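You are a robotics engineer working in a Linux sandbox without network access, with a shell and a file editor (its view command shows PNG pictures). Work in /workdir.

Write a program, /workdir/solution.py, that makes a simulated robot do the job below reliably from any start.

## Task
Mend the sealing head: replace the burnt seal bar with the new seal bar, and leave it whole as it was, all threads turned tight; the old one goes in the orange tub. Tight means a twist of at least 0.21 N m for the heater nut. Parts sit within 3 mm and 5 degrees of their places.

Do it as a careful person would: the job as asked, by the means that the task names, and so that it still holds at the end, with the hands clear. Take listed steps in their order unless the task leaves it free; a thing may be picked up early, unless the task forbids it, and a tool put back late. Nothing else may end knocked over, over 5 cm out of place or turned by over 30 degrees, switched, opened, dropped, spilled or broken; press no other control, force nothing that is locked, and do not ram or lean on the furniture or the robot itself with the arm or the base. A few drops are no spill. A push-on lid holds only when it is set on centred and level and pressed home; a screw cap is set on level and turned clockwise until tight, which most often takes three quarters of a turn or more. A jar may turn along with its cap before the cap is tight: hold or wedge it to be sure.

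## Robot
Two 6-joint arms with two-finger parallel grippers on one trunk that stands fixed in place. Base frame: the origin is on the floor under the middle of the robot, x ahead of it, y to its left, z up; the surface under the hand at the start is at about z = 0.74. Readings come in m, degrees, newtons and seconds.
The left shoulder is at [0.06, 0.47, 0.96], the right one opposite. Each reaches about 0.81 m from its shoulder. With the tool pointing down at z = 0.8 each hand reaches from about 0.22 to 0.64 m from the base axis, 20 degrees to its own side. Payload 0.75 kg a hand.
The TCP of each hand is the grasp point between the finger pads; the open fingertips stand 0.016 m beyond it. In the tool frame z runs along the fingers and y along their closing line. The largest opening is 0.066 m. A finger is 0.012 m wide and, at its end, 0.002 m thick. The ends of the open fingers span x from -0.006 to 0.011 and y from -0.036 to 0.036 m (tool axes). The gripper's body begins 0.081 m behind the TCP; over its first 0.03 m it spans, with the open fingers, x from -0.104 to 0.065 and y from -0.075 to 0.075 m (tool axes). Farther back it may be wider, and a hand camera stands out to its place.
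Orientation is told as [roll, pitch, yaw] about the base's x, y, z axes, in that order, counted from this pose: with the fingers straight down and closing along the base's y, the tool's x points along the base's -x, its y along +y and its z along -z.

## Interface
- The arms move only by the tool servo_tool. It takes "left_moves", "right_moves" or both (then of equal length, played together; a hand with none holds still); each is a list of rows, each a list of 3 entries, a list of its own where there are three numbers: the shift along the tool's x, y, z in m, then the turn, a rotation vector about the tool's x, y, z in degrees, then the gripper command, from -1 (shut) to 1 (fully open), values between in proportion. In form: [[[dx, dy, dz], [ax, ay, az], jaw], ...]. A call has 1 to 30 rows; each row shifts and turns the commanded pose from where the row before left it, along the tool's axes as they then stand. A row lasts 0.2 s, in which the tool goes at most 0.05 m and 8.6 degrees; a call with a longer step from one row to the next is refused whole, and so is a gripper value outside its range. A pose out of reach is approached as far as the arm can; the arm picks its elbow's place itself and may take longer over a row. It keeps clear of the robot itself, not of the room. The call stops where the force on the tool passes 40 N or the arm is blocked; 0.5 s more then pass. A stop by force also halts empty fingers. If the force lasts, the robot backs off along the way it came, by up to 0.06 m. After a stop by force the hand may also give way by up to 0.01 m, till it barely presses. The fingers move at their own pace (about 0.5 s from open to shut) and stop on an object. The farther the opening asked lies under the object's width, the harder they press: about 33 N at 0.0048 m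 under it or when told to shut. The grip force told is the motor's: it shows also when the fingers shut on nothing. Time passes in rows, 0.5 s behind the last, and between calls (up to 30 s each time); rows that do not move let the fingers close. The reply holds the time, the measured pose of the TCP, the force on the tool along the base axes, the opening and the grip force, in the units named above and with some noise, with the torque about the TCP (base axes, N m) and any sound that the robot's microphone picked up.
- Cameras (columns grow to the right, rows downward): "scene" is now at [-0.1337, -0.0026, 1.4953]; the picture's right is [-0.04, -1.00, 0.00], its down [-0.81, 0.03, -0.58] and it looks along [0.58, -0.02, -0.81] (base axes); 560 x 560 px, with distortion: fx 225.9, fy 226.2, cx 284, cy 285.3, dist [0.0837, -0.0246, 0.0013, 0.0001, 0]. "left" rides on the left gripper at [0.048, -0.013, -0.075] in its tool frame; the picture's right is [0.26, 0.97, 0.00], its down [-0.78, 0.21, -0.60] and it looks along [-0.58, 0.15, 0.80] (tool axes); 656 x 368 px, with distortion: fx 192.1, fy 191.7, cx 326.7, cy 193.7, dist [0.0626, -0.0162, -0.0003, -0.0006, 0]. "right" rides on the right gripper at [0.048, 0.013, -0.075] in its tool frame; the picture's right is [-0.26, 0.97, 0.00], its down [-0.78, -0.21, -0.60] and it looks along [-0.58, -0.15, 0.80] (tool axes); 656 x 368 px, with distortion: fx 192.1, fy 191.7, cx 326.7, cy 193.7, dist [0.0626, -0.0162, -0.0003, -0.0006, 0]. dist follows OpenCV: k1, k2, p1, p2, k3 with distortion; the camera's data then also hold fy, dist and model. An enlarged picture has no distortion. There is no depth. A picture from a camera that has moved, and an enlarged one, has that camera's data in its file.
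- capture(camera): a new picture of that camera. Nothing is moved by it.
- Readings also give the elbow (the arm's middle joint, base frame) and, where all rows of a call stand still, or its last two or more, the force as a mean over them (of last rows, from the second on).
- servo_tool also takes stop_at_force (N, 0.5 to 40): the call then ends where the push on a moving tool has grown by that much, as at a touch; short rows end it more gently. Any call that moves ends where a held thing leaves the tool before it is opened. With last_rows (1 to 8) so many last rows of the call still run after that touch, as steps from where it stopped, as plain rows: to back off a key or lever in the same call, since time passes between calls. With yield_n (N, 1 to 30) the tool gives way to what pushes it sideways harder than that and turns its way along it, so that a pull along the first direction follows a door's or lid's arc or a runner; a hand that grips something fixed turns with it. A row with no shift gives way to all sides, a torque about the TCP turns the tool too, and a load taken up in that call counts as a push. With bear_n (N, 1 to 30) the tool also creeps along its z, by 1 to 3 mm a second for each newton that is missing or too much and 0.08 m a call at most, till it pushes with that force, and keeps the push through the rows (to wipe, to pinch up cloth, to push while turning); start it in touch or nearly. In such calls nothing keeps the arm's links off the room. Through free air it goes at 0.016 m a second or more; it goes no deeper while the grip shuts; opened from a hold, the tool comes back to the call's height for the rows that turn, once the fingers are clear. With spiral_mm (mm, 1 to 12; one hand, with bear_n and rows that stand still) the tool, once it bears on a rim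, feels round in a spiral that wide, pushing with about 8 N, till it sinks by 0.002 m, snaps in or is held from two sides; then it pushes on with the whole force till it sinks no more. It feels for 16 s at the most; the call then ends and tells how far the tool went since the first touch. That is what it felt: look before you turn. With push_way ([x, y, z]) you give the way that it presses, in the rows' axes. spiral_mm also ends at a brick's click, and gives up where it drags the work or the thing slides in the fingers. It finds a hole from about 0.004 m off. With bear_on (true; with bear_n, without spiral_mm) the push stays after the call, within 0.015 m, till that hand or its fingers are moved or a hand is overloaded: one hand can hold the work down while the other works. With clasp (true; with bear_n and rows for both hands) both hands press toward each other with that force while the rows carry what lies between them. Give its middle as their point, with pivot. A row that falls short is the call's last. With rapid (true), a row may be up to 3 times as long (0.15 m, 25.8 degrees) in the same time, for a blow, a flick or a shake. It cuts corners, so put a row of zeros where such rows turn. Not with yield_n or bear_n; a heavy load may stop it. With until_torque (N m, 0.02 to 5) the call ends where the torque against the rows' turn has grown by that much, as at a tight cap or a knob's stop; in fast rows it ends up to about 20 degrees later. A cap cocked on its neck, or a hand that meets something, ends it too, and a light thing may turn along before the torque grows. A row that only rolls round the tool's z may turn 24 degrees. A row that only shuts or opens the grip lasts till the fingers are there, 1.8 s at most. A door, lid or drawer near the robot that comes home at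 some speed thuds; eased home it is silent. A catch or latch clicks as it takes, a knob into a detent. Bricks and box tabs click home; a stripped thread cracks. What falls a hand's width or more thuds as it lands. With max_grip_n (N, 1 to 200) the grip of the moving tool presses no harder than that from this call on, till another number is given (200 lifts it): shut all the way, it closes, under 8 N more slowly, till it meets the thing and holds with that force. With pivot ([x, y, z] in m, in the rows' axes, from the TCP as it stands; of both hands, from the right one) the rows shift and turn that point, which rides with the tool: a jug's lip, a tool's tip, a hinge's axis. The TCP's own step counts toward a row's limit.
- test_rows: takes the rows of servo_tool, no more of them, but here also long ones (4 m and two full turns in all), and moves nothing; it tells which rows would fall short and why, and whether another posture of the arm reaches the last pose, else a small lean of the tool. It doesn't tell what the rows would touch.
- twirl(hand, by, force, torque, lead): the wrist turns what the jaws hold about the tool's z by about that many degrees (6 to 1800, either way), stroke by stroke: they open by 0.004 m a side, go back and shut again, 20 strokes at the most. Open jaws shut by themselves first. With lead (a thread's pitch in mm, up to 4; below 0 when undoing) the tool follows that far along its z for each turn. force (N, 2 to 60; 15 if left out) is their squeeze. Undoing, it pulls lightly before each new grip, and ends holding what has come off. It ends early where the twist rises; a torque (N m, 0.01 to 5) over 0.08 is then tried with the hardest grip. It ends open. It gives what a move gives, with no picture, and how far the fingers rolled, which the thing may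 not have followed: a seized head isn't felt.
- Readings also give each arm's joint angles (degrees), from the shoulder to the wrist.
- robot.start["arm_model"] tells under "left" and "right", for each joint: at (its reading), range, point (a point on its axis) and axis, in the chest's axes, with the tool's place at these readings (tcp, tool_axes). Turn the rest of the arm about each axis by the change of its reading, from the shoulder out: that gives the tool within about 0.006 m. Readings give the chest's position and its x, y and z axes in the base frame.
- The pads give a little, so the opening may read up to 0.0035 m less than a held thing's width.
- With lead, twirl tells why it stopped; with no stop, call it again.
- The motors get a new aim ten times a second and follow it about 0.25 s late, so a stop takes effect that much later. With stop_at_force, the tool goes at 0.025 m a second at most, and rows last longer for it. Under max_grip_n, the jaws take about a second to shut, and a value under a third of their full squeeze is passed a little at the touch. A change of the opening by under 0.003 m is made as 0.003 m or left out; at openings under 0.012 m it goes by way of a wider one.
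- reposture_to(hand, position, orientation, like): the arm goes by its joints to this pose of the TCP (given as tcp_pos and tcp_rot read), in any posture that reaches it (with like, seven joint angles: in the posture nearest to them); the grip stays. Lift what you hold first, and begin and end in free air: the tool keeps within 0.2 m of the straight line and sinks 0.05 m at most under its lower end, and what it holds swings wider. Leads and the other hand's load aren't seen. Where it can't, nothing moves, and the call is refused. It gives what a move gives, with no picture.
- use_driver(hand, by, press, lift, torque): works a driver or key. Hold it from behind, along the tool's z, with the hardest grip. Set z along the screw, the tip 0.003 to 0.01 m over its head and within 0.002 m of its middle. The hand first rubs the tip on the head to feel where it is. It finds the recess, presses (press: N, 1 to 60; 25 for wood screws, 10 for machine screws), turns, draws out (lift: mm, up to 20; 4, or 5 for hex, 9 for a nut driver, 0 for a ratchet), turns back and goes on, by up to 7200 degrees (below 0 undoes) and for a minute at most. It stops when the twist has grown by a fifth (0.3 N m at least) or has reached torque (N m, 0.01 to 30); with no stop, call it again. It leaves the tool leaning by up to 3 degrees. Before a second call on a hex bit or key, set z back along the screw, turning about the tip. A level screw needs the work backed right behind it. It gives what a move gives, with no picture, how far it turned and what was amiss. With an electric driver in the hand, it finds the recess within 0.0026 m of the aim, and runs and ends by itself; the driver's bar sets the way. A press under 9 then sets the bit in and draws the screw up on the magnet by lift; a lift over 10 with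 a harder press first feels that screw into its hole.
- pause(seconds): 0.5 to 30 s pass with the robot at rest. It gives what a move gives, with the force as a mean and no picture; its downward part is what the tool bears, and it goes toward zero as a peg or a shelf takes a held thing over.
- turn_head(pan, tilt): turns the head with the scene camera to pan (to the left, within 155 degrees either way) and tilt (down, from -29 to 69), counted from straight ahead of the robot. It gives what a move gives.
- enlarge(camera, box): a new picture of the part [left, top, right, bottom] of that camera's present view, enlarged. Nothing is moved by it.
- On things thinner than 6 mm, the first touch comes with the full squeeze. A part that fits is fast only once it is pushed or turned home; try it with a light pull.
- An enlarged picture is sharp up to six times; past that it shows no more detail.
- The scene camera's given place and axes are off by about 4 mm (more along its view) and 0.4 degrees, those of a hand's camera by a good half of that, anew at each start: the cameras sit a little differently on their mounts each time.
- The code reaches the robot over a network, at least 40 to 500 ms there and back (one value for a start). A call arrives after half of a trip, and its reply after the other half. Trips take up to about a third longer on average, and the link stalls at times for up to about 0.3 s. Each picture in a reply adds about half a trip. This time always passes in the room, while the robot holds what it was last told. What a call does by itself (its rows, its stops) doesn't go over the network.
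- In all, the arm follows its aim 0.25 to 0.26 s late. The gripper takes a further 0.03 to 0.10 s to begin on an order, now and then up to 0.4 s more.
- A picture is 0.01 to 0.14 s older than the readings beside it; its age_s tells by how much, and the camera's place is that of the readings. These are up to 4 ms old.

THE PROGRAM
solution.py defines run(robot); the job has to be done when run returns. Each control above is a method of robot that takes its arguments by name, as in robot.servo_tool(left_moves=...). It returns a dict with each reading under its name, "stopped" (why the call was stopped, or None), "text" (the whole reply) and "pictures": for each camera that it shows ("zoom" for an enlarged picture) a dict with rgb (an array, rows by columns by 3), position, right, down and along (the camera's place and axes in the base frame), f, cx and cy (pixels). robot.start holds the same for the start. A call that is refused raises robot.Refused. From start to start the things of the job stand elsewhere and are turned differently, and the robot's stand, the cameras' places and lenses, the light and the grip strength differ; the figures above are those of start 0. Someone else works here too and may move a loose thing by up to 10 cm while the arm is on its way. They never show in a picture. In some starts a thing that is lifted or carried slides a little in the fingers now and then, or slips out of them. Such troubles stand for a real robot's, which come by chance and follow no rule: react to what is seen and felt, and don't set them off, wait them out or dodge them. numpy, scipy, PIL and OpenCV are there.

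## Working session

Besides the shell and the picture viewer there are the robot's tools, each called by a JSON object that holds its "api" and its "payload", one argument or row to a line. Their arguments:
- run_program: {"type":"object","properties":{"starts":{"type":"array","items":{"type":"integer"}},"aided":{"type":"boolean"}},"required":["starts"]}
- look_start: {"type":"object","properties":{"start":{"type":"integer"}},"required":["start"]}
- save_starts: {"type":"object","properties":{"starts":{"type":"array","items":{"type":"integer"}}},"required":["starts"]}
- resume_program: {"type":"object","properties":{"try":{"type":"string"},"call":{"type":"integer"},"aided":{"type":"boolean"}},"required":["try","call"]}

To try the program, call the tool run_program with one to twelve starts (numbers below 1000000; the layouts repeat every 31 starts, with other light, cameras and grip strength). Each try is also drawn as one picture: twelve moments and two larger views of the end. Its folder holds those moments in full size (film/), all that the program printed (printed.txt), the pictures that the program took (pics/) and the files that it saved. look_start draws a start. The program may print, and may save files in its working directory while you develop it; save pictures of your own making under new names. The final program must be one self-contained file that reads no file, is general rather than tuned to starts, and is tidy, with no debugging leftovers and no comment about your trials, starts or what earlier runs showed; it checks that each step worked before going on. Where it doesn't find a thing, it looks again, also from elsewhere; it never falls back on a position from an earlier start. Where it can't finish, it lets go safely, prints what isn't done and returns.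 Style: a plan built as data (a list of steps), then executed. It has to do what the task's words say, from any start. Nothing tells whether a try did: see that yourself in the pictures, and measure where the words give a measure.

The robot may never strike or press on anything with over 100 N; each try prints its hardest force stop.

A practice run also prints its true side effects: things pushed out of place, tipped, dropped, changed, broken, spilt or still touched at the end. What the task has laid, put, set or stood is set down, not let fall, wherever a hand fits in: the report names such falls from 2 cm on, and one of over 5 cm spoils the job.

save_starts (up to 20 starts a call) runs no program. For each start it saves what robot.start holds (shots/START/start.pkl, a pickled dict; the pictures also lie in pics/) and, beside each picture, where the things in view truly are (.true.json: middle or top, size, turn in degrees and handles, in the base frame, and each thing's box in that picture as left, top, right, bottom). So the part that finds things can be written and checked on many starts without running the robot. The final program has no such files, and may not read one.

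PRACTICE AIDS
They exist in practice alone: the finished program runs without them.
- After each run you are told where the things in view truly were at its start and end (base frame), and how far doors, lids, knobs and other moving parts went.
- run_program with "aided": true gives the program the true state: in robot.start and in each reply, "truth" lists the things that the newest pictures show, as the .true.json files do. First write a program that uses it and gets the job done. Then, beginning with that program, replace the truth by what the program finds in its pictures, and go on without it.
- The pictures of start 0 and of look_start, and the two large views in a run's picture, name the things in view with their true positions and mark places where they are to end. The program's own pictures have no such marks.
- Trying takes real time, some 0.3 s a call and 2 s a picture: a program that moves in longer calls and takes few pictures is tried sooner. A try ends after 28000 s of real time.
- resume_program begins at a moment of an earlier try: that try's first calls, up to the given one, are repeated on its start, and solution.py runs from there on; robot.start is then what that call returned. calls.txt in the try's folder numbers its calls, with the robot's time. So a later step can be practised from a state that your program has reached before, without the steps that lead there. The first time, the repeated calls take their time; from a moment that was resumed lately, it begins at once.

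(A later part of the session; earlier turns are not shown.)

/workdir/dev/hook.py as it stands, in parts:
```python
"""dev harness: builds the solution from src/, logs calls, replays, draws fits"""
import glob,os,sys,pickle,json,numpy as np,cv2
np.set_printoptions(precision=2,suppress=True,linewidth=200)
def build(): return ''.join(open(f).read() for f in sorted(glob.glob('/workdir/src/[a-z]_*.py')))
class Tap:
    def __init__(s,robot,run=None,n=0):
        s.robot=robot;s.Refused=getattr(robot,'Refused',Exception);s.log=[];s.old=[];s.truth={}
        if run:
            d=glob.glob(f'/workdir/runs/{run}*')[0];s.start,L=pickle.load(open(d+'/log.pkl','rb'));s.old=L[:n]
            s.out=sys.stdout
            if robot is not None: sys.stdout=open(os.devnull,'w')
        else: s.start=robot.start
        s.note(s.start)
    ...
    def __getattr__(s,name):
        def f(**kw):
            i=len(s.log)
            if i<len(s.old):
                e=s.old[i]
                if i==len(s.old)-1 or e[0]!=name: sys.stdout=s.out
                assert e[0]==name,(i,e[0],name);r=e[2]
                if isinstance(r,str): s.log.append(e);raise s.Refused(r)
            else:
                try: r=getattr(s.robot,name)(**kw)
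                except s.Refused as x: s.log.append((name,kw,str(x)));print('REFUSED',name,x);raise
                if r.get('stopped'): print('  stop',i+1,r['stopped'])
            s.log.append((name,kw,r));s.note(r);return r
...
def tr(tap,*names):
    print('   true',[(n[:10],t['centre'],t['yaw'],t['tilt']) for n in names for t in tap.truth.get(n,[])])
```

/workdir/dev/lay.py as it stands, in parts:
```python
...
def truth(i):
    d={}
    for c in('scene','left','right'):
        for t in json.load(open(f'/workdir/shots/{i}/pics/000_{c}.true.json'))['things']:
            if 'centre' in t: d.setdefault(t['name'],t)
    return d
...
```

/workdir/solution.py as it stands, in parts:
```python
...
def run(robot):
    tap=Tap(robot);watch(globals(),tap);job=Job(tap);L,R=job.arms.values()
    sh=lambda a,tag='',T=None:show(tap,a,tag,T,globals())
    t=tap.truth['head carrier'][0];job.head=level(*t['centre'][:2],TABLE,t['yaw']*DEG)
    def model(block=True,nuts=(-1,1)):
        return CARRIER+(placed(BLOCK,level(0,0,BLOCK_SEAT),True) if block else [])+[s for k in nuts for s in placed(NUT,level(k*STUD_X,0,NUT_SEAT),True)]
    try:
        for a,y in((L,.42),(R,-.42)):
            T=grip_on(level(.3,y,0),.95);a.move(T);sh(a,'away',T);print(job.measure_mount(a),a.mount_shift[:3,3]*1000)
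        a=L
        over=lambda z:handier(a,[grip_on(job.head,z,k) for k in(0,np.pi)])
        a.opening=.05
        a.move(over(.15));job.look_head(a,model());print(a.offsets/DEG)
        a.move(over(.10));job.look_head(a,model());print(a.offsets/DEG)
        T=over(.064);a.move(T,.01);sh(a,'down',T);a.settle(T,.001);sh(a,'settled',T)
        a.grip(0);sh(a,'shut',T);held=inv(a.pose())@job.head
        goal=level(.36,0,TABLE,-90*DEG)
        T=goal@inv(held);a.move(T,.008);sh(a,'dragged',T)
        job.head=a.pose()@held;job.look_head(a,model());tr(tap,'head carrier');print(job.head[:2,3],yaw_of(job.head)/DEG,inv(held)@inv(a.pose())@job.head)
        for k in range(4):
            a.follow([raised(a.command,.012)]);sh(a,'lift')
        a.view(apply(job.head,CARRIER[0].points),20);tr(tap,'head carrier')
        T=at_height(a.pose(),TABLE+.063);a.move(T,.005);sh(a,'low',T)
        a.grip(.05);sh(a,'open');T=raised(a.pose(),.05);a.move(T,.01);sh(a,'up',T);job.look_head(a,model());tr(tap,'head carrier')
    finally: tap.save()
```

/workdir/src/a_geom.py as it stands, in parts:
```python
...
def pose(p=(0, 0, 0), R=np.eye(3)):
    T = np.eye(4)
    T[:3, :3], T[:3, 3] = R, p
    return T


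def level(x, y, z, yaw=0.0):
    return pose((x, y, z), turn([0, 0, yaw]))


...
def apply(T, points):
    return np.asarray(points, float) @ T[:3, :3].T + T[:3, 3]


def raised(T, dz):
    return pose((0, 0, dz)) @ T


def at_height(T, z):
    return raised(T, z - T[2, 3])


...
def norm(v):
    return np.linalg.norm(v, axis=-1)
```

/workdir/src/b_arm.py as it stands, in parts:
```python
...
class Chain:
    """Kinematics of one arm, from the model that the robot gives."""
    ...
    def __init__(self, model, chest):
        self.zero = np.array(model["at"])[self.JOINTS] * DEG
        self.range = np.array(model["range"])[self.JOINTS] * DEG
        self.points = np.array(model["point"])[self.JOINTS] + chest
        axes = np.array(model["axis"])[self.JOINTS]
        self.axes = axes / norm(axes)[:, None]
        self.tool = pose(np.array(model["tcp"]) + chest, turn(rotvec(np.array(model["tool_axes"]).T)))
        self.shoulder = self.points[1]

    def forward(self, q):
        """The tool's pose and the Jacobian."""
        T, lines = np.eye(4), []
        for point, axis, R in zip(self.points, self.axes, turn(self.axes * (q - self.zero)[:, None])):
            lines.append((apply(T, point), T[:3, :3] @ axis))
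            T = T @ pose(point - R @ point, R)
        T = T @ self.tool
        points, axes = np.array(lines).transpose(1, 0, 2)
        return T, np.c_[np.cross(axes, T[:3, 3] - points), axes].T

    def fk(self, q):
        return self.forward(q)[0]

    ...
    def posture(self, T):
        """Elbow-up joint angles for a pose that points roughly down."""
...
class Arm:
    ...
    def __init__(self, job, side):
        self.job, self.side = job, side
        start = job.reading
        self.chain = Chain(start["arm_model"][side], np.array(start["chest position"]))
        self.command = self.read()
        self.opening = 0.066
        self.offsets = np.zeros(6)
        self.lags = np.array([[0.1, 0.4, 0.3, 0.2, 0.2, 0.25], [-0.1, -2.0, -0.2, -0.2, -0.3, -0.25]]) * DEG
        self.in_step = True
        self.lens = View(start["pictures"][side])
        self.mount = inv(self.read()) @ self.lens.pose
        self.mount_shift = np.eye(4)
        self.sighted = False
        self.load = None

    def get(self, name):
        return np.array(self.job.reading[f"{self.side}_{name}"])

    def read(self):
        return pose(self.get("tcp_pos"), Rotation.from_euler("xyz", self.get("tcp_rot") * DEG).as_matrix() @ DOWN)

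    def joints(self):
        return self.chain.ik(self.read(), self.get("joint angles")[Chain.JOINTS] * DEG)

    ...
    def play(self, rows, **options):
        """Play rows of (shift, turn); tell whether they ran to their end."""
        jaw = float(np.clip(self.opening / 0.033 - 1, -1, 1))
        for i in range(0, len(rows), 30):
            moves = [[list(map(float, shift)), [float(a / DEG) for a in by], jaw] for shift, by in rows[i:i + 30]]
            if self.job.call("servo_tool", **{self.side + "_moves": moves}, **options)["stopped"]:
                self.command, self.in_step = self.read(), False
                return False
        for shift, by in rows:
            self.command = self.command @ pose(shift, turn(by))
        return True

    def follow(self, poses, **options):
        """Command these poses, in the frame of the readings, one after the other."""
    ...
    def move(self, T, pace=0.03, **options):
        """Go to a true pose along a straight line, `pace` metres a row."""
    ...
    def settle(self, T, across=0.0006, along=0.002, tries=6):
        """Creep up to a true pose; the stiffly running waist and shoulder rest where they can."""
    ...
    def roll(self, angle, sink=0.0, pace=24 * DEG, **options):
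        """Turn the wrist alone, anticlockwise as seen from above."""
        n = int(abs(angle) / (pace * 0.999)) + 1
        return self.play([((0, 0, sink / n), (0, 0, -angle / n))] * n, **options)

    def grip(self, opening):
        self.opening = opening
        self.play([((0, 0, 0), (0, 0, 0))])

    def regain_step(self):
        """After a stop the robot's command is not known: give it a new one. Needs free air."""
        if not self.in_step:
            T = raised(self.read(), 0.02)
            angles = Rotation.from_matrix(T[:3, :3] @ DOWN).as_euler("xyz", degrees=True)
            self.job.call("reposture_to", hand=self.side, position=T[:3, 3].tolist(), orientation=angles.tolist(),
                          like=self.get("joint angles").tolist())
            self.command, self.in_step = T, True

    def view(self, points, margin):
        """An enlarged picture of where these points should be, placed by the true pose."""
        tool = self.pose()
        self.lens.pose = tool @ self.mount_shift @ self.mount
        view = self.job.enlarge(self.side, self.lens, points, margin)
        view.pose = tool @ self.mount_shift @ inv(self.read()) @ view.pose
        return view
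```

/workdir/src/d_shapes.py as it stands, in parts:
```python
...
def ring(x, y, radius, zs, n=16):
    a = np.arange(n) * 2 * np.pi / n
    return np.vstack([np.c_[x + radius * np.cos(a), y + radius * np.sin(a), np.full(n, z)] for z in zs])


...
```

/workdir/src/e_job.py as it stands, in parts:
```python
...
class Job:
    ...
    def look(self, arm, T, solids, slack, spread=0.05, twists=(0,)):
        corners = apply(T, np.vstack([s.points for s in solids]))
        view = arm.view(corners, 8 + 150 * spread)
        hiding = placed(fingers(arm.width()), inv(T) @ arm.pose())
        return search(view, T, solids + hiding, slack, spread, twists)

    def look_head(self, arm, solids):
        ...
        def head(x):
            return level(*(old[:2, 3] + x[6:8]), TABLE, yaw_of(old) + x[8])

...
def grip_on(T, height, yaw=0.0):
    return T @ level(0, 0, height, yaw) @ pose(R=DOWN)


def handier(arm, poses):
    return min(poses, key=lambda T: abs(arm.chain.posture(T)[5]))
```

View /workdir/dev/a.png

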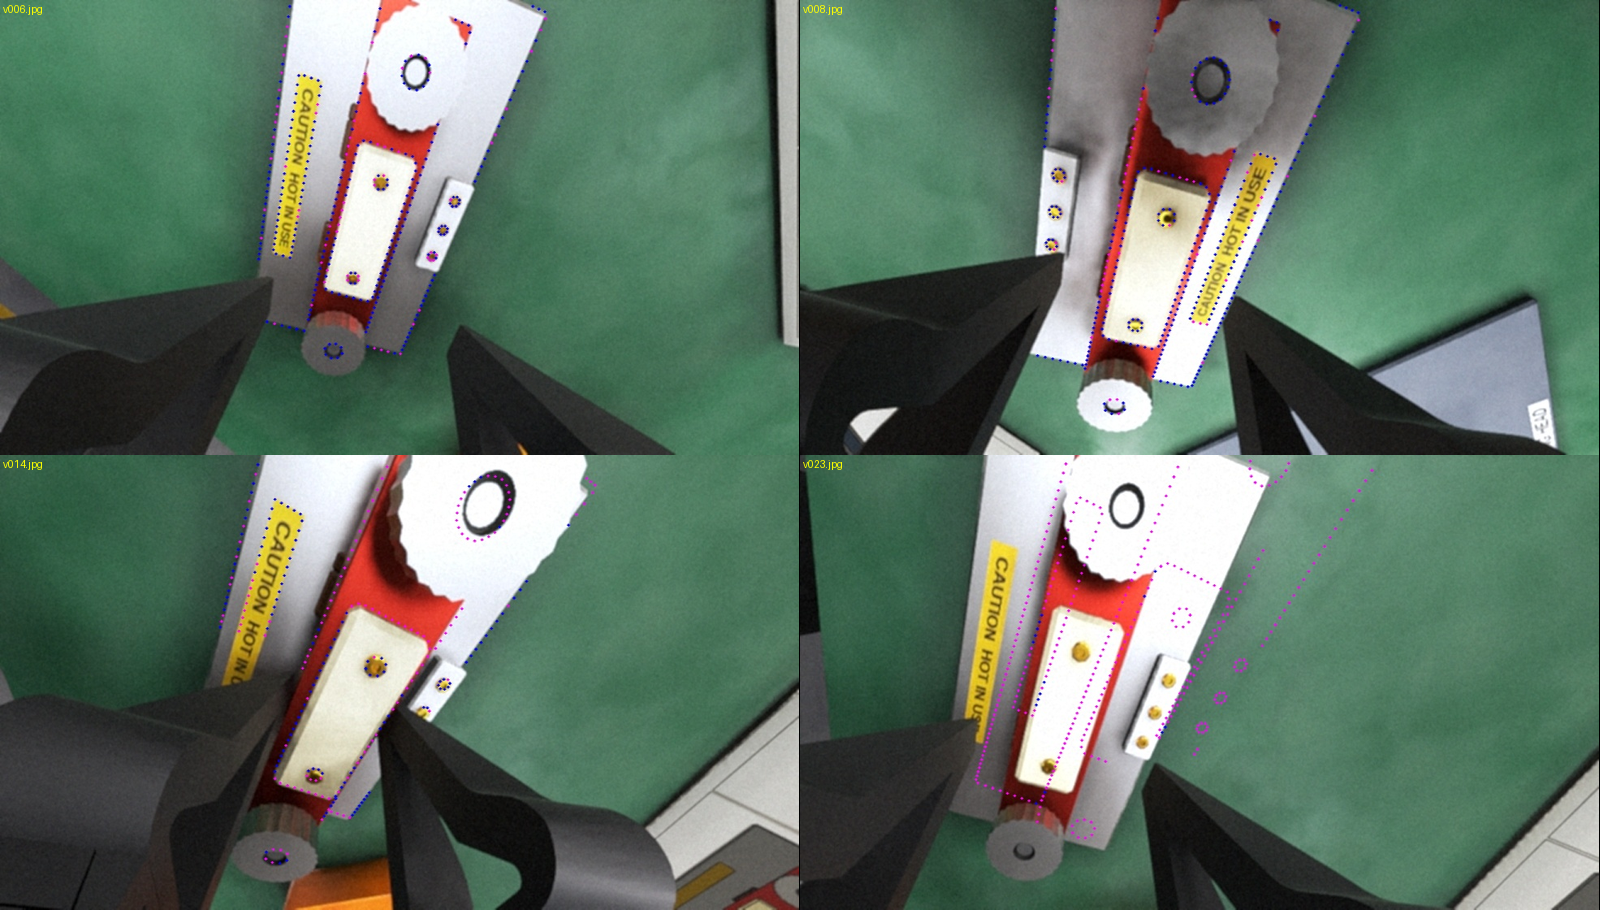

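```bash
cd /workdir; python3 - <<'E'
s=open('/workdir/solution.py').read()
s=s.replace("tap=Tap(robot)","tap=Tap(robot,'013',22)")
s=s.replace("sh(a,'up',T);job.look_head(a,model());tr(tap,'head carrier')","""sh(a,'up',T);job.head=level(.349,.02,TABLE,-92*DEG);job.look_head(a,model());tr(tap,'head carrier')
        def away(a):
            a.move(at_height(a.pose(),.90));a.move(grip_on(level(.3,.42 if a is L else -.42,0),.95))
        nuts=[-1,1]
        for a,k,spot in((L,-1,(.45,.15)),(R,1,(.33,-.19))):
            a.opening=.038
            on=lambda z:handier(a,[grip_on(job.head@level(k*STUD_X,0,0),z,j) for j in(0,np.pi)])
            a.move(on(.15));job.look_head(a,model(nuts=nuts));a.move(on(.11));job.look_head(a,model(nuts=nuts));print(a.offsets/DEG)
            T=on(.084);a.move(T,.01);sh(a,'down',T);a.settle(T,.001);sh(a,'settled',T)
            left=2700*DEG
            while left>0:
                a.grip(0);d=160*DEG-a.joints()[5];a.roll(d,-d/2/np.pi*.0006);left-=d;sh(a,'stroke')
                if left>0: a.grip(.038);a.roll(-320*DEG)
            T=raised(a.pose(),.022);a.move(T,.004);sh(a,'lifted',T);a.view(apply(job.head,CARRIER[0].points),20);tr(tap,'heater nut','head carrier');nuts.remove(k)
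            hz=a.pose()[2,3]-[t for t in tap.truth['heater nut'] if t['centre'][2]>.82][0]['centre'][2]+.009
            T=grip_on(level(*spot,TABLE),.11);a.move(T);T=at_height(T,TABLE+hz-.002);a.move(T,.015);sh(a,'parked',T);a.grip(.045)
            a.move(raised(T,.03));a.view(apply(level(*spot,TABLE),NUT[0].points),30);tr(tap,'heater nut')
            away(a)
        a=R;a.opening=.05
        a.move(over(.15));job.look_head(a,model(nuts=()));a.move(over(.10));job.look_head(a,model(nuts=()))
        T=over(.062);a.move(T,.01);a.settle(T,.001);sh(a,'settled',T);a.grip(0);sh(a,'shut',T)
        T=raised(a.pose(),.05);a.move(T,.004);sh(a,'lifted',T);a.view(apply(job.head,CARRIER[0].points),60);tr(tap,'heater block','head carrier','burnt seal bar')
        T=handier(a,[grip_on(level(.33,-.31,TABLE,-90*DEG),.11,j) for j in(0,np.pi)]);a.move(T);T=at_height(T,TABLE+.019);a.move(T,.015);sh(a,'parked',T);a.grip(.05)
        a.move(raised(T,.04));a.view(apply(level(.33,-.31,TABLE,-90*DEG),BLOCK[0].points),30);tr(tap,'heater block')
        a.move(raised(T,.12));a.opening=.066
        for yaw,z in((0,.13),(90,.12),(-90,.10),(180,.10)):
            a.move(grip_on(job.head,z,yaw*DEG));job.look_head(a,CARRIER)
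        a.opening=.036;T=over(.044);a.move(raised(T,.03));a.move(T,.01);a.settle(T,.001);sh(a,'settled',T);a.grip(0);sh(a,'shut',T)
        T=raised(a.pose(),.065);a.move(T,.004);sh(a,'lifted',T);a.view(apply(job.head,CARRIER[0].points),60);tr(tap,'head carrier','burnt seal bar')
        t=tap.truth['orange tub'][0];T=handier(a,[grip_on(level(*t['centre'][:2],TABLE,t['yaw']*DEG),.11,j) for j in(0,np.pi)]);a.move(T);T=at_height(T,TABLE+.024);a.move(T,.015);sh(a,'tub',T);a.grip(.04)
        a.move(raised(T,.06));a.view(apply(T,CARRIER[0].points),30);a.move(raised(T,.12));a.opening=.066
        for yaw,z in((0,.13),(90,.12),(-90,.10),(180,.10),(45,.10),(-45,.10)):
            a.move(grip_on(job.head,z,yaw*DEG));job.look_head(a,CARRIER)
        a.move(grip_on(job.head,.085,-90*DEG));a.view(apply(job.head,box(.04,(-.02,.02),(.02,.04))),5);a.view(apply(job.head,ring(STUD_X,0,.01,[.02,.08])),5)
""")
open('/workdir/solution.py','w').write(s)
E
```

```text
(no output)
```

{"api": "resume_program", "payload": {
  "try": "013_start0",
  "call": 22,
  "aided": true
}}

```text
start 0: the program did not end by itself; ended at 38412 s after 30187 calls; force stops 7, the hardest at 40 N; side effects: none; picture: runs/014_start0/film.png
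truly, at the start (base frame, m): head carrier middle [0.444, 0.085, 0.778], turned -135.0 degrees; new seal bar middle [0.374, 0.334, 0.758], turned -7.0 degrees; heater block middle [0.444, 0.085, 0.795], turned -135.0 degrees; heater nut middle [0.482, 0.123, 0.809], turned -135.0 degrees; heater nut middle [0.405, 0.047, 0.809], turned -135.0 degrees; burnt seal bar middle [0.444, 0.085, 0.772], turned -135.0 degrees; orange tub top [0.469, -0.193, 0.743], turned -61.0 degrees; orange tub middle [0.469, -0.193, 0.757], turned -61.0 degrees; repair kit board middle [0.397, 0.381, 0.744], turned -83.0 degrees; leaflet middle [0.72, 0.081, 0.873], turned -84.0 degrees
truly, at the end (base frame, m): head carrier middle [0.361, 0.004, 0.778], turned -81.0 degrees; new seal bar middle [0.374, 0.334, 0.758], turned -7.0 degrees; heater block middle [0.361, 0.005, 0.795], turned -81.0 degrees; heater nut middle [0.454, 0.153, 0.749], turned -47.0 degrees; heater nut middle [0.37, -0.049, 0.81], turned 151.0 degrees; burnt seal bar middle [0.361, 0.005, 0.772], turned -81.0 degrees; orange tub top [0.477, -0.22, 0.743], turned -60.0 degrees; orange tub middle [0.477, -0.22, 0.757], turned -60.0 degrees; repair kit board middle [0.397, 0.381, 0.744], turned -83.0 degrees
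p [ 345.39 -203.67  803.14]  q6 176.4 F [0.3, 0.0, 0.6] Tz 0.03 w 0.0 26.0
stroke 30103 p [ 345.49 -203.67  803.04]  q6 176.4 F [-0.4, -0.5, 1.3] Tz -0.05 w 0.0 25.8
stroke 30107 p [ 345.29 -203.86  802.84]  q6 176.4 F [-0.9, 0.5, -1.6] Tz -0.05 w 0.0 26.0
stroke 30111 p [ 345.3  -203.86  802.44]  q6 176.4 F [-0.2, -0.9, -1.3] Tz 0.03 w 0.0 25.6
stroke 30115 p [ 345.37 -203.98  803.84]  q6 176.4 F [1.1, 0.2, 0.6] Tz 0.03 w 0.0 26.1
stroke 30119 p [ 345.57 -203.99  803.74]  q6 176.4 F [-0.8, -0.5, 0.5] Tz -0.05 w 0.0 25.9
stroke 30123 p [ 345.58 -204.09  803.54]  q6 176.4 F [-0.9, -0.7, 0.2] Tz -0.03 w 0.0 26.2
stroke 30127 p [ 345.68 -203.99  803.44]  q6 176.4 F [0.0, -1.5, 1.5] Tz 0.04 w 0.0 25.9
stroke 30131 p [ 345.38 -203.98  803.04]  q6 176.4 F [1.2, 0.2, 0.3] Tz 0.06 w 0.0 25.7
stroke 30135 p [ 345.39 -204.08  802.84]  q6 176.4 F [0.8, -1.0, 0.3] Tz 0.02 w 0.0 25.3
stroke 30139 p [ 345.68 -203.99  802.75]  q6 176.4 F [0.1, -1.2, 0.5] Tz 0.02 w 0.0 25.7
stroke 30143 p [ 345.39 -204.07  802.64]  q6 176.4 F [0.9, -1.7, -1.9] Tz 0.0 w 0.0 25.7
stroke 30147 p [ 345.29 -203.98  802.54]  q6 176.4 F [-0.5, 0.4, -0.5] Tz -0.06 w 0.0 25.8
stroke 30151 p [ 345.47 -203.81  804.05]  q6 176.4 F [0.7, -0.3, 0.2] Tz 0.03 w 0.0 25.9
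stroke 30155 p [ 344.99 -203.46  804.34]  q6 176.4 F [-0.6, -0.5, 1.2] Tz -0.02 w 0.0 25.7
stroke 30159 p [ 344.82 -203.43  802.74]  q6 176.4 F [-1.2, 0.0, -0.3] Tz 0.01 w 0.0 25.8
stroke 30163 p [ 345.39 -203.58  802.85]  q6 176.4 F [1.3, 0.6, 0.9] Tz 0.04 w 0.0 25.8
stroke 30167 p [ 345.09 -203.68  803.34]  q6 176.4 F [-0.7, 0.2, -0.2] Tz -0.02 w 0.0 25.8
stroke 30171 p [ 345.08 -203.79  803.24]  q6 176.4 F [0.8, 0.0, -0.2] Tz 0.05 w 0.0 25.9
stroke 30175 p [ 345.39 -203.77  802.74]  q6 176.4 F [0.5, 0.0, -2.1] Tz -0.03 w 0.0 25.7
stroke 30179 p [ 345.38 -203.79  803.25]  q6 176.4 F [0.7, -0.3, 0.0] Tz 0.04 w 0.0 25.6
stroke 30183 p [ 345.29 -203.78  803.04]  q6 176.4 F [-0.8, 0.6, 0.0] Tz -0.04 w 0.0 25.6
stroke 30187 p [ 345.28 -203.88  802.84]  q6 176.4 F [0.2, 0.5, -2.1] Tz 0.02 w 0.0 25.9
stroke 30191 p [ 345.69 -204.08  802.24]  q6 176.4 F [-0.3, -1.5, 0.4] Tz 0.05 w 0.0 25.6
stroke 30195 p [ 345.38 -203.79  803.55]  q6 176.4 F [-0.7, 0.3, 0.9] Tz -0.05 w 0.0 26.3
stroke 30199 p [ 345.18 -203.79  803.44]  q6 176.4 F [0.3, -0.7, 0.4] Tz 0.04 w 0.0 25.9
stroke 30203 p [ 345.38 -203.89  803.24]  q6 176.4 F [-0.7, -0.3, -0.3] Tz -0.02 w 0.0 25.3
stroke 30207 p [ 345.28 -203.89  803.15]  q6 176.4 F [-0.3, 0.4, 0.6] Tz -0.03 w 0.0 26.1
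```

```bash
cd /workdir; R=$(ls -d runs/* | tail -1); head -48 $R/printed.txt | cut -c1-170; ls $R/pics/*zoom.png | wc -l
```

```text
up 22 p [350.29   6.28 850.46] err [ 0.7  -0.53 -3.27  0.25  0.13  0.17] q6 -32.8 F [0.0, -1.2, -4.8] Tz 0.0 w 0.0495 0.1
  fit 23 0.67 [ 8.32 -2.61 -0.44] [-0.06 -0.56  0.83]
   true [('head carri', [0.348, 0.022, 0.778], -92.0, 0)]
  fit 25 0.70 [ 0.98  0.5  -0.23] [ 0.06 -0.01  0.53]
  fit 27 0.70 [-0.56  1.07  0.67] [-0.04  0.24  0.16]
[-0.99 -0.34  0.28  4.36 -1.08  0.08]
down 28 p [349.24  68.44 823.07] err [ 0.96  1.44 -0.93  0.15  0.    0.24] q6 -36.0 F [-0.4, 0.7, 2.4] Tz -0.03 w 0.0376 0.1
settled 31 p [348.19  66.01 823.97] err [-0.09 -0.98 -0.03  0.24  0.11 -0.09] q6 -36.1 F [-1.0, 2.5, 2.4] Tz 0.01 w 0.0376 0.0
stroke 33 p [348.71  73.41 823.91]  q6 159.6 F [-7.6, 11.6, 14.0] Tz -0.04 w 0.0284 33.4
stroke 37 p [349.94  67.16 823.17]  q6 158.8 F [-1.5, 5.7, 0.8] Tz 0.02 w 0.0281 32.9
stroke 41 p [349.97  67.17 822.28]  q6 159.1 F [-0.6, 3.7, -0.1] Tz -0.05 w 0.0281 33.2
stroke 45 p [350.17  66.57 821.98]  q6 159.0 F [0.2, 2.9, -0.1] Tz -0.02 w 0.0281 33.3
stroke 49 p [350.18  67.36 821.39]  q6 158.7 F [-0.9, 2.6, 2.3] Tz -0.03 w 0.0281 33.5
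stroke 53 p [349.89  67.07 821.5 ]  q6 158.7 F [-2.1, 5.2, -0.1] Tz -0.04 w 0.0284 32.6
stroke 57 p [350.21  66.67 821.42]  q6 158.9 F [-0.1, 2.8, 0.2] Tz -0.09 w 0.0281 32.9
stroke 61 p [350.04  66.57 821.56]  q6 159.0 F [0.2, 2.8, 1.1] Tz 0.04 w 0.0277 32.6
stroke 65 p [349.75  67.96 820.86]  q6 159.0 F [0.6, 2.6, 1.0] Tz 0.05 w 0.0274 33.2
lifted 66 p [348.7   67.38 837.65] err [-1.04 -0.58 -5.21  0.14  0.36  0.83] q6 159.6 F [-0.2, 0.1, -4.5] Tz 0.01 w 0.0274 33.5
   true [('heater nut', [0.349, 0.075, 0.834], 61.0, 3), ('heater nut', [0.346, -0.032, 0.809], -92.0, 0), ('head carri', [0.348, 0.022, 0.778], -92.0, 0)]
parked 69 p [451.31 149.48 756.74] err [ 1.31 -0.52  6.09  0.03  0.42 -0.11] q6 38.9 F [-12.7, 9.4, 17.9] Tz -0.06 w 0.0277 32.9
   true [('heater nut', [0.454, 0.153, 0.749], -47.0, 0), ('heater nut', [0.346, -0.032, 0.809], -92.0, 0)]
  fit 76 0.74 [-9.48  5.33 -3.34] [ 1.64  0.06 -4.46]
  fit 78 0.76 [-0.07  1.53  0.26] [ 0.1  -0.14 -0.08]
[-1.01 -0.69  0.6   1.44  1.01 -3.82]
down 79 p [344.85 -36.72 824.24] err [-0.56  1.56  0.24 -0.05 -0.21 -0.06] q6 -26.8 F [0.2, 1.9, 3.6] Tz -0.01 w 0.038 0.1
settled 81 p [345.39 -38.58 824.89] err [-0.03 -0.3   0.89 -0.49  0.25  0.06] q6 -27.2 F [-3.9, -5.8, 1.4] Tz 0.0 w 0.038 0.2
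stroke 83 p [346.27 -39.68 825.  ]  q6 -174.2 F [1.5, -0.6, 9.1] Tz -0.13 w 0.0284 33.3
stroke 87 p [346.02 -37.79 825.58]  q6 129.8 F [-5.2, -7.4, 1.1] Tz -0.02 w 0.0284 33.0
stroke 91 p [347.41 -37.68 825.5 ]  q6 175.2 F [-2.9, -2.4, 0.8] Tz 0.03 w 0.0284 33.4
stroke 95 p [347.49 -37.8  825.18]  q6 175.3 F [-5.8, -5.1, 0.1] Tz 0.03 w 0.0284 33.4
stroke 99 p [347.77 -38.52 825.25]  q6 175.4 F [-2.0, 1.4, 3.6] Tz 0.08 w 0.0284 33.0
stroke 103 p [348.56 -38.33 824.93]  q6 175.3 F [-5.1, 0.0, 2.2] Tz 0.05 w 0.0284 33.2
stroke 107 p [349.15 -38.46 825.  ]  q6 175.2 F [0.2, 7.0, 9.0] Tz 0.03 w 0.0287 33.4
stroke 111 p [349.44 -38.79 824.77]  q6 175.3 F [-6.8, -0.1, 1.8] Tz 0.01 w 0.0287 33.1
stroke 115 p [349.93 -39.02 824.64]  q6 175.3 F [-2.7, 8.5, 3.1] Tz 0.1 w 0.0287 32.9
stroke 119 p [350.81 -40.34 824.11]  q6 175.4 F [-2.8, 9.8, 4.2] Tz 0.08 w 0.029 33.2
stroke 123 p [351.19 -41.26 822.99]  q6 175.4 F [-8.3, 3.7, -0.2] Tz 0.01 w 0.029 33.2
stroke 127 p [351.69 -42.28 821.47]  q6 175.3 F [-2.7, 11.5, 3.3] Tz 0.08 w 0.029 33.1
stroke 131 p [352.48 -42.8  821.75]  q6 175.2 F [-3.1, 13.5, 4.5] Tz 0.15 w 0.029 33.0
stroke 135 p [352.69 -43.22 821.2 ]  q6 175.0 F [-0.9, 16.3, 4.6] Tz 0.08 w 0.029 33.5
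stroke 139 p [354.34 -41.7  821.42]  q6 175.0 F [-0.8, 19.4, 0.2] Tz 0.06 w 0.029 33.3
stroke 143 p [356.77 -45.34 821.09]  q6 175.2 F [-2.1, 17.7, 1.5] Tz 0.02 w 0.029 33.1
stroke 147 p [359.2  -45.19 821.33]  q6 175.3 F [1.3, 21.8, 0.0] Tz 0.06 w 0.0277 32.6
stroke 151 p [359.14 -48.91 819.6 ]  q6 174.9 F [-3.2, 17.5, -1.8] Tz 0.08 w 0.0323 32.7
stroke 155 p [359.86 -49.43 819.47]  q6 174.8 F [0.8, 23.9, -0.5] Tz 0.13 w 0.033 33.2
stroke 159 p [359.52 -52.33 818.66]  q6 174.6 F [-4.0, 18.6, -0.9] Tz 0.17 w 0.036 33.1
stroke 163 p [359.29 -54.87 818.29]  q6 175.0 F [-1.5, 18.7, 4.9] Tz 0.2 w 0.038 32.7
stroke 167 p [358.89 -56.59 817.64]  q6 175.1 F [-8.5, 15.7, 0.0] Tz 0.07 w 0.0383 32.9
7
```

```bash
cd /workdir; du -sh runs/014_start0; df -h . | tail -1; ls runs/014_start0; python3 -c "
import pickle
s=pickle.load(open('shots/0/start.pkl','rb'));print(s['arm_model']['right']['axis'],s['arm_model']['right']['at'])"; grep -n stop runs/014_start0/printed.txt | head
```

```text
8.3M	runs/014_start0
/dev/vda        252G  1.7G   80G   3% /
calls.txt
film
film.png
pics
printed.txt
solution.py
v023.jpg
v025.jpg
v027.jpg
v076.jpg
v078.jpg
[[0.0, 0.0, 1.0], [-0.7975, 0.6034, 0.0], [0.0, 0.0, 0.0], [-0.7975, 0.6034, 0.0], [0.603, 0.797, -0.0339], [-0.7975, 0.6034, 0.0], [-0.0077, -0.0102, -0.9999]] [52.89, 21.33, 0.0, 70.61, 0.0, 88.79, 52.78]
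71:  stop 256 stopped in row 1 (right hand): the force on the tool passed its limit at 40 N (the readings are from after the stop); the commanded pose is now the measured one
84:  stop 304 stopped in row 1 (right hand): the force on the tool passed its limit at 40 N (the readings are from after the stop); the commanded pose is now the measured one
108:  stop 398 stopped in row 1 (right hand): the force on the tool passed its limit at 40 N (the readings are from after the stop); the commanded pose is now the measured one
122:  stop 450 stopped in row 1 (right hand): the force on the tool passed its limit at 40 N (the readings are from after the stop); the commanded pose is now the measured one
141:  stop 521 stopped in row 2 (right hand): the force on the tool passed its limit at 40 N (the readings are from after the stop); the commanded pose is now the measured one
163:  stop 605 stopped in row 1 (right hand): the force on the tool passed its limit at 40 N (the readings are from after the stop); the commanded pose is now the measured one
185:  stop 688 stopped in row 1 (right hand): the force on the tool passed its limit at 40 N (the readings are from after the stop); the commanded pose is now the measured one
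```

```bash
cd /workdir; python3 - <<'E'
import re
p='src/b_arm.py';s=open(p).read()
s=s.replace('''        self.zero = np.array(model["at"])[self.JOINTS] * DEG
        self.range = np.array(model["range"])[self.JOINTS] * DEG
        self.points = np.array(model["point"])[self.JOINTS] + chest
        axes = np.array(model["axis"])[self.JOINTS]
        self.axes = axes / norm(axes)[:, None]
''','''        axes = np.array(model["axis"])[self.JOINTS]
        mirror = -np.sign(axes[0, 2])
        self.signs = np.array([mirror, 1, 1, mirror, 1, mirror])
        self.axes = axes * (self.signs / norm(axes))[:, None]
        self.zero = self.angles(model["at"])
        self.points = np.array(model["point"])[self.JOINTS] + chest
''')
s=s.replace('''    def forward(self, q):''','''    def angles(self, readings):
        """Joint angles, counted the same way round on both arms."""
        return np.array(readings)[self.JOINTS] * self.signs * DEG

    def forward(self, q):''')
s=s.replace('self.get("joint angles")[Chain.JOINTS] * DEG','self.chain.angles(self.get("joint angles"))')
a=s.index("    def regain_step");b=s.index("    def view(")
s=s[:a]+s[b:]
s=s.replace("        self.in_step = True\n","").replace("self.command, self.in_step = self.read(), False","self.command = self.read()")
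open(p,'w').write(s)
p='dev/hook.py';s=open(p).read()
s=s.replace("import glob,","import time,glob,")
s=s.replace("s.truth={}\n","s.truth={};s.t0=time.time();s.cap=900\n")
s=s.replace("            i=len(s.log)\n","            i=len(s.log)\n            if i>s.cap or time.time()-s.t0>1800: raise SystemExit('harness limit')\n")
open(p,'w').write(s)
s=open('solution.py').read()
s=s.replace("tap=Tap(robot,'013',22);","tap=Tap(robot,'013',22);tap.cap=300;")
s=s.replace("""            while left>0:
""","""            for _ in range(10):
                if left<=0: break
""").replace(";left-=d;sh(a,'stroke')",";left-=d")
s=s.replace("T=at_height(T,TABLE+hz-.002);a.move(T,.015);sh(a,'parked',T);a.grip(.045)","""T=at_height(T,TABLE+hz+.008);a.move(T,.015);sh(a,'near',T)
            for _ in range(6): a.follow([raised(a.command,-.002)]);sh(a,'step',T)
            a.grip(.045);sh(a,'open',T)""")
s=s.replace("a.move(raised(T,.04));a.view(apply(level(.33,-.31,TABLE,-90*DEG),BLOCK[0].points),30);tr(tap,'heater block')","a.move(raised(T,.04));B,_=job.look(a,level(.33,-.31,TABLE,-90*DEG),BLOCK,[.02]*3+[.1]*3,.1);tr(tap,'heater block');print(B)")
open('solution.py','w').write(s)
E
cat > dev/dry.py <<'E'
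"""offline: replay a log through solution.py up to the first live call"""
import sys;sys.path.insert(0,'/workdir/dev')
from hook import *
exec(build())
s=pickle.load(open('/workdir/shots/0/start.pkl','rb'))
class R: start=s
job=Job(R)
for a in job.arms.values():
    print(a.joints()/DEG,gap(a.chain.fk(a.chain.angles(a.get('joint angles'))),a.read()),a.chain.posture(grip_on(level(.35,0,0),.82,.5))/DEG)
E
python3 dev/dry.py
```

```text
[40.03  5.15 89.45  0.06 85.94 39.87] [ 0. -0. -0. -0. -0.  0.] [58.31 49.32 58.3   0.05 72.39 86.89]
[-52.92  21.36  70.56   0.01  88.82 -52.76] [ 0. -0.  0.  0. -0. -0.] [-58.33  49.36  58.23  -0.03  72.45 -29.62]
```

{"api": "resume_program", "payload": {
  "try": "013_start0",
  "call": 22,
  "aided": true
}}

```text
start 0: the program crashed; ended at 265 s after 97 calls; force stops 1, the hardest at 45 N; side effects: none; picture: runs/015_start0/film.png
truly, at the start (base frame, m): head carrier middle [0.444, 0.085, 0.778], turned -135.0 degrees; new seal bar middle [0.374, 0.334, 0.758], turned -7.0 degrees; heater block middle [0.444, 0.085, 0.795], turned -135.0 degrees; heater nut middle [0.482, 0.123, 0.809], turned -135.0 degrees; heater nut middle [0.405, 0.047, 0.809], turned -135.0 degrees; burnt seal bar middle [0.444, 0.085, 0.772], turned -135.0 degrees; orange tub top [0.469, -0.193, 0.743], turned -61.0 degrees; orange tub middle [0.469, -0.193, 0.757], turned -61.0 degrees; repair kit board middle [0.397, 0.381, 0.744], turned -83.0 degrees; leaflet middle [0.72, 0.081, 0.873], turned -84.0 degrees
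truly, at the end (base frame, m): head carrier middle [0.394, -0.012, 0.778], turned -143.0 degrees; new seal bar middle [0.374, 0.334, 0.758], turned -7.0 degrees; heater block middle [0.395, -0.012, 0.795], turned -144.0 degrees; heater nut middle [0.455, 0.158, 0.749], turned 14.0 degrees; heater nut middle [0.35, -0.044, 0.816], turned 90.0 degrees; burnt seal bar middle [0.393, -0.012, 0.772], turned -144.0 degrees; orange tub top [0.469, -0.193, 0.743], turned -61.0 degrees; orange tub middle [0.469, -0.193, 0.757], turned -61.0 degrees; repair kit board middle [0.397, 0.381, 0.744], turned -83.0 degrees; leaflet middle [0.72, 0.081, 0.873], turned -84.0 degrees
13.3] Tz -0.13 w 0.0261 33.1
step 68 p [452.03 149.99 757.01] err [ 2.03 -0.01  0.77 -0.08  0.09  0.05] q6 39.0 F [-3.1, 3.3, 16.0] Tz -0.04 w 0.0261 32.9
step 69 p [452.14 149.89 756.91] err [ 2.14 -0.11  0.67 -0.09  0.08 -0.15] q6 38.8 F [-6.9, 6.2, 18.0] Tz -0.16 w 0.0261 32.8
step 70 p [452.13 149.91 756.9 ] err [ 2.13 -0.09  0.66 -0.08 -0.02 -0.14] q6 38.8 F [-6.6, 5.7, 20.9] Tz -0.14 w 0.0261 32.9
step 71 p [452.46 149.71 756.92] err [ 2.46 -0.29  0.68 -0.19 -0.03 -0.24] q6 38.8 F [-8.1, 5.8, 26.0] Tz -0.2 w 0.0261 33.4
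step 72 p [452.86 149.43 757.02] err [ 2.86 -0.57  0.78 -0.19 -0.12 -0.24] q6 38.7 F [-9.4, 7.8, 24.7] Tz -0.17 w 0.0261 32.6
step 73 p [453.28 149.15 757.03] err [ 3.28 -0.85  0.79 -0.29 -0.22 -0.23] q6 38.7 F [-8.2, 7.6, 28.0] Tz -0.21 w 0.0261 32.5
  stop 74 stopped in row 1 (left hand): the force on the tool passed its limit at 45 N (the readings are from after the stop); the commanded pose is now the measured one
open 74 p [454.46 154.48 757.2 ] err [ 4.46  4.48  0.96 -0.01  0.11 -0.74] q6 37.7 F [3.7, -5.7, -1.9] Tz 0.03 w 0.0426 0.1
   true [('heater nut', [0.455, 0.158, 0.749], 14.0, 0), ('heater nut', [0.346, -0.032, 0.809], -92.0, 0)]
  fit 80 0.76 [-9.11  5.03 -3.33] [ 1.64  0.34 -4.21]
  fit 82 0.70 [-0.3   1.7   0.36] [ 0.18 -0.29 -0.08]
[ 0.91 -0.47  0.23 -1.39  1.34  3.51]
down 83 p [344.66 -37.76 824.81] err [-0.13 -0.55  0.81  0.04  0.23  0.05] q6 -27.6 F [0.8, -0.1, 2.3] Tz -0.02 w 0.038 0.0
settled 83 p [344.66 -37.76 824.81] err [-0.13 -0.55  0.81  0.04  0.23  0.05] q6 -27.6 F [0.8, -0.1, 2.3] Tz -0.02 w 0.038 0.0
  stop 113 stopped in row 6 (right hand): the held thing left the tool; the commanded pose is now the measured one
lifted 118 p [321.26 -43.12 846.69] err [  -3.57  -13.37    3.89   -8.72   -5.67 -155.22] q6 -3.1 F [-0.4, 0.4, -4.8] Tz 0.06 w 0.0 24.4
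   true [('heater nut', [0.455, 0.158, 0.749], 14.0, 0), ('heater nut', [0.35, -0.044, 0.816], 90.0, 0), ('head carri', [0.394, -0.012, 0.778], -143.0, 0)]
Traceback (most recent call last):
  File "solution.py", line 42, in run
    hz=a.pose()[2,3]-[t for t in tap.truth['heater nut'] if t['centre'][2]>.82][0]['centre'][2]+.009
                     ~~~~~~~~~~~~~~~~~~~~~~~~~~~~~~~~~~~~~~~~~~~~~~~~~~~~~~~~~~^^^
IndexError: list index out of range
```

```bash
cd /workdir; R=$(ls -d runs/* | tail -1); head -52 $R/printed.txt | tail -46 | cut -c1-170; ls $R/pics/*zoom.png | wc -l
```

```text
up 22 p [350.29   6.28 850.46] err [ 0.7  -0.53 -3.27  0.25  0.13  0.17] q6 -32.8 F [0.0, -1.2, -4.8] Tz 0.0 w 0.0495 0.1
  fit 23 0.66 [ 8.3  -2.64 -0.49] [-0.08 -0.61  0.83]
   true [('head carri', [0.348, 0.022, 0.778], -92.0, 0)]
  fit 25 0.68 [ 1.11  0.44 -0.14] [ 0.02 -0.13  0.59]
  fit 27 0.67 [-0.36  1.12  0.45] [0.04 0.15 0.09]
[-0.99 -0.41  0.32  4.23 -0.9   0.08]
down 28 p [349.03  69.02 823.91] err [ 0.87  0.97 -0.09  0.05 -0.18  0.25] q6 -36.0 F [0.7, -1.5, 3.1] Tz -0.04 w 0.0376 0.1
settled 29 p [348.46  68.8  822.24] err [ 0.29  0.76 -1.76  0.04 -0.01 -0.14] q6 -36.5 F [-0.8, 1.1, 2.5] Tz -0.02 w 0.0376 0.2
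lifted 64 p [346.82  70.39 833.24] err [-1.94 -0.27 -6.    0.07  0.41 -0.05] q6 159.6 F [0.8, 0.1, -4.9] Tz 0.01 w 0.0261 33.4
   true [('heater nut', [0.347, 0.076, 0.834], 118.0, 1), ('heater nut', [0.346, -0.032, 0.809], -92.0, 0), ('head carri', [0.348, 0.022, 0.778], -92.0, 0)]
near 67 p [451.91 149.99 756.99] err [ 1.91 -0.01  0.75  0.02  0.1   0.05] q6 39.1 F [-4.1, 2.8, 13.3] Tz -0.13 w 0.0261 33.1
step 68 p [452.03 149.99 757.01] err [ 2.03 -0.01  0.77 -0.08  0.09  0.05] q6 39.0 F [-3.1, 3.3, 16.0] Tz -0.04 w 0.0261 32.9
step 69 p [452.14 149.89 756.91] err [ 2.14 -0.11  0.67 -0.09  0.08 -0.15] q6 38.8 F [-6.9, 6.2, 18.0] Tz -0.16 w 0.0261 32.8
step 70 p [452.13 149.91 756.9 ] err [ 2.13 -0.09  0.66 -0.08 -0.02 -0.14] q6 38.8 F [-6.6, 5.7, 20.9] Tz -0.14 w 0.0261 32.9
step 71 p [452.46 149.71 756.92] err [ 2.46 -0.29  0.68 -0.19 -0.03 -0.24] q6 38.8 F [-8.1, 5.8, 26.0] Tz -0.2 w 0.0261 33.4
step 72 p [452.86 149.43 757.02] err [ 2.86 -0.57  0.78 -0.19 -0.12 -0.24] q6 38.7 F [-9.4, 7.8, 24.7] Tz -0.17 w 0.0261 32.6
step 73 p [453.28 149.15 757.03] err [ 3.28 -0.85  0.79 -0.29 -0.22 -0.23] q6 38.7 F [-8.2, 7.6, 28.0] Tz -0.21 w 0.0261 32.5
  stop 74 stopped in row 1 (left hand): the force on the tool passed its limit at 45 N (the readings are from after the stop); the commanded pose is now the measured one
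open 74 p [454.46 154.48 757.2 ] err [ 4.46  4.48  0.96 -0.01  0.11 -0.74] q6 37.7 F [3.7, -5.7, -1.9] Tz 0.03 w 0.0426 0.1
   true [('heater nut', [0.455, 0.158, 0.749], 14.0, 0), ('heater nut', [0.346, -0.032, 0.809], -92.0, 0)]
  fit 80 0.76 [-9.11  5.03 -3.33] [ 1.64  0.34 -4.21]
  fit 82 0.70 [-0.3   1.7   0.36] [ 0.18 -0.29 -0.08]
[ 0.91 -0.47  0.23 -1.39  1.34  3.51]
down 83 p [344.66 -37.76 824.81] err [-0.13 -0.55  0.81  0.04  0.23  0.05] q6 -27.6 F [0.8, -0.1, 2.3] Tz -0.02 w 0.038 0.0
settled 83 p [344.66 -37.76 824.81] err [-0.13 -0.55  0.81  0.04  0.23  0.05] q6 -27.6 F [0.8, -0.1, 2.3] Tz -0.02 w 0.038 0.0
  stop 113 stopped in row 6 (right hand): the held thing left the tool; the commanded pose is now the measured one
lifted 118 p [321.26 -43.12 846.69] err [  -3.57  -13.37    3.89   -8.72   -5.67 -155.22] q6 -3.1 F [-0.4, 0.4, -4.8] Tz 0.06 w 0.0 24.4
   true [('heater nut', [0.455, 0.158, 0.749], 14.0, 0), ('heater nut', [0.35, -0.044, 0.816], 90.0, 0), ('head carri', [0.394, -0.012, 0.778], -143.0, 0)]
Traceback (most recent call last):
  File "solution.py", line 42, in run
    hz=a.pose()[2,3]-[t for t in tap.truth['heater nut'] if t['centre'][2]>.82][0]['centre'][2]+.009
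                     ~~~~~~~~~~~~~~~~~~~~~~~~~~~~~~~~~~~~~~~~~~~~~~~~~~~~~~~~~~^^^
IndexError: list index out of range
8
```

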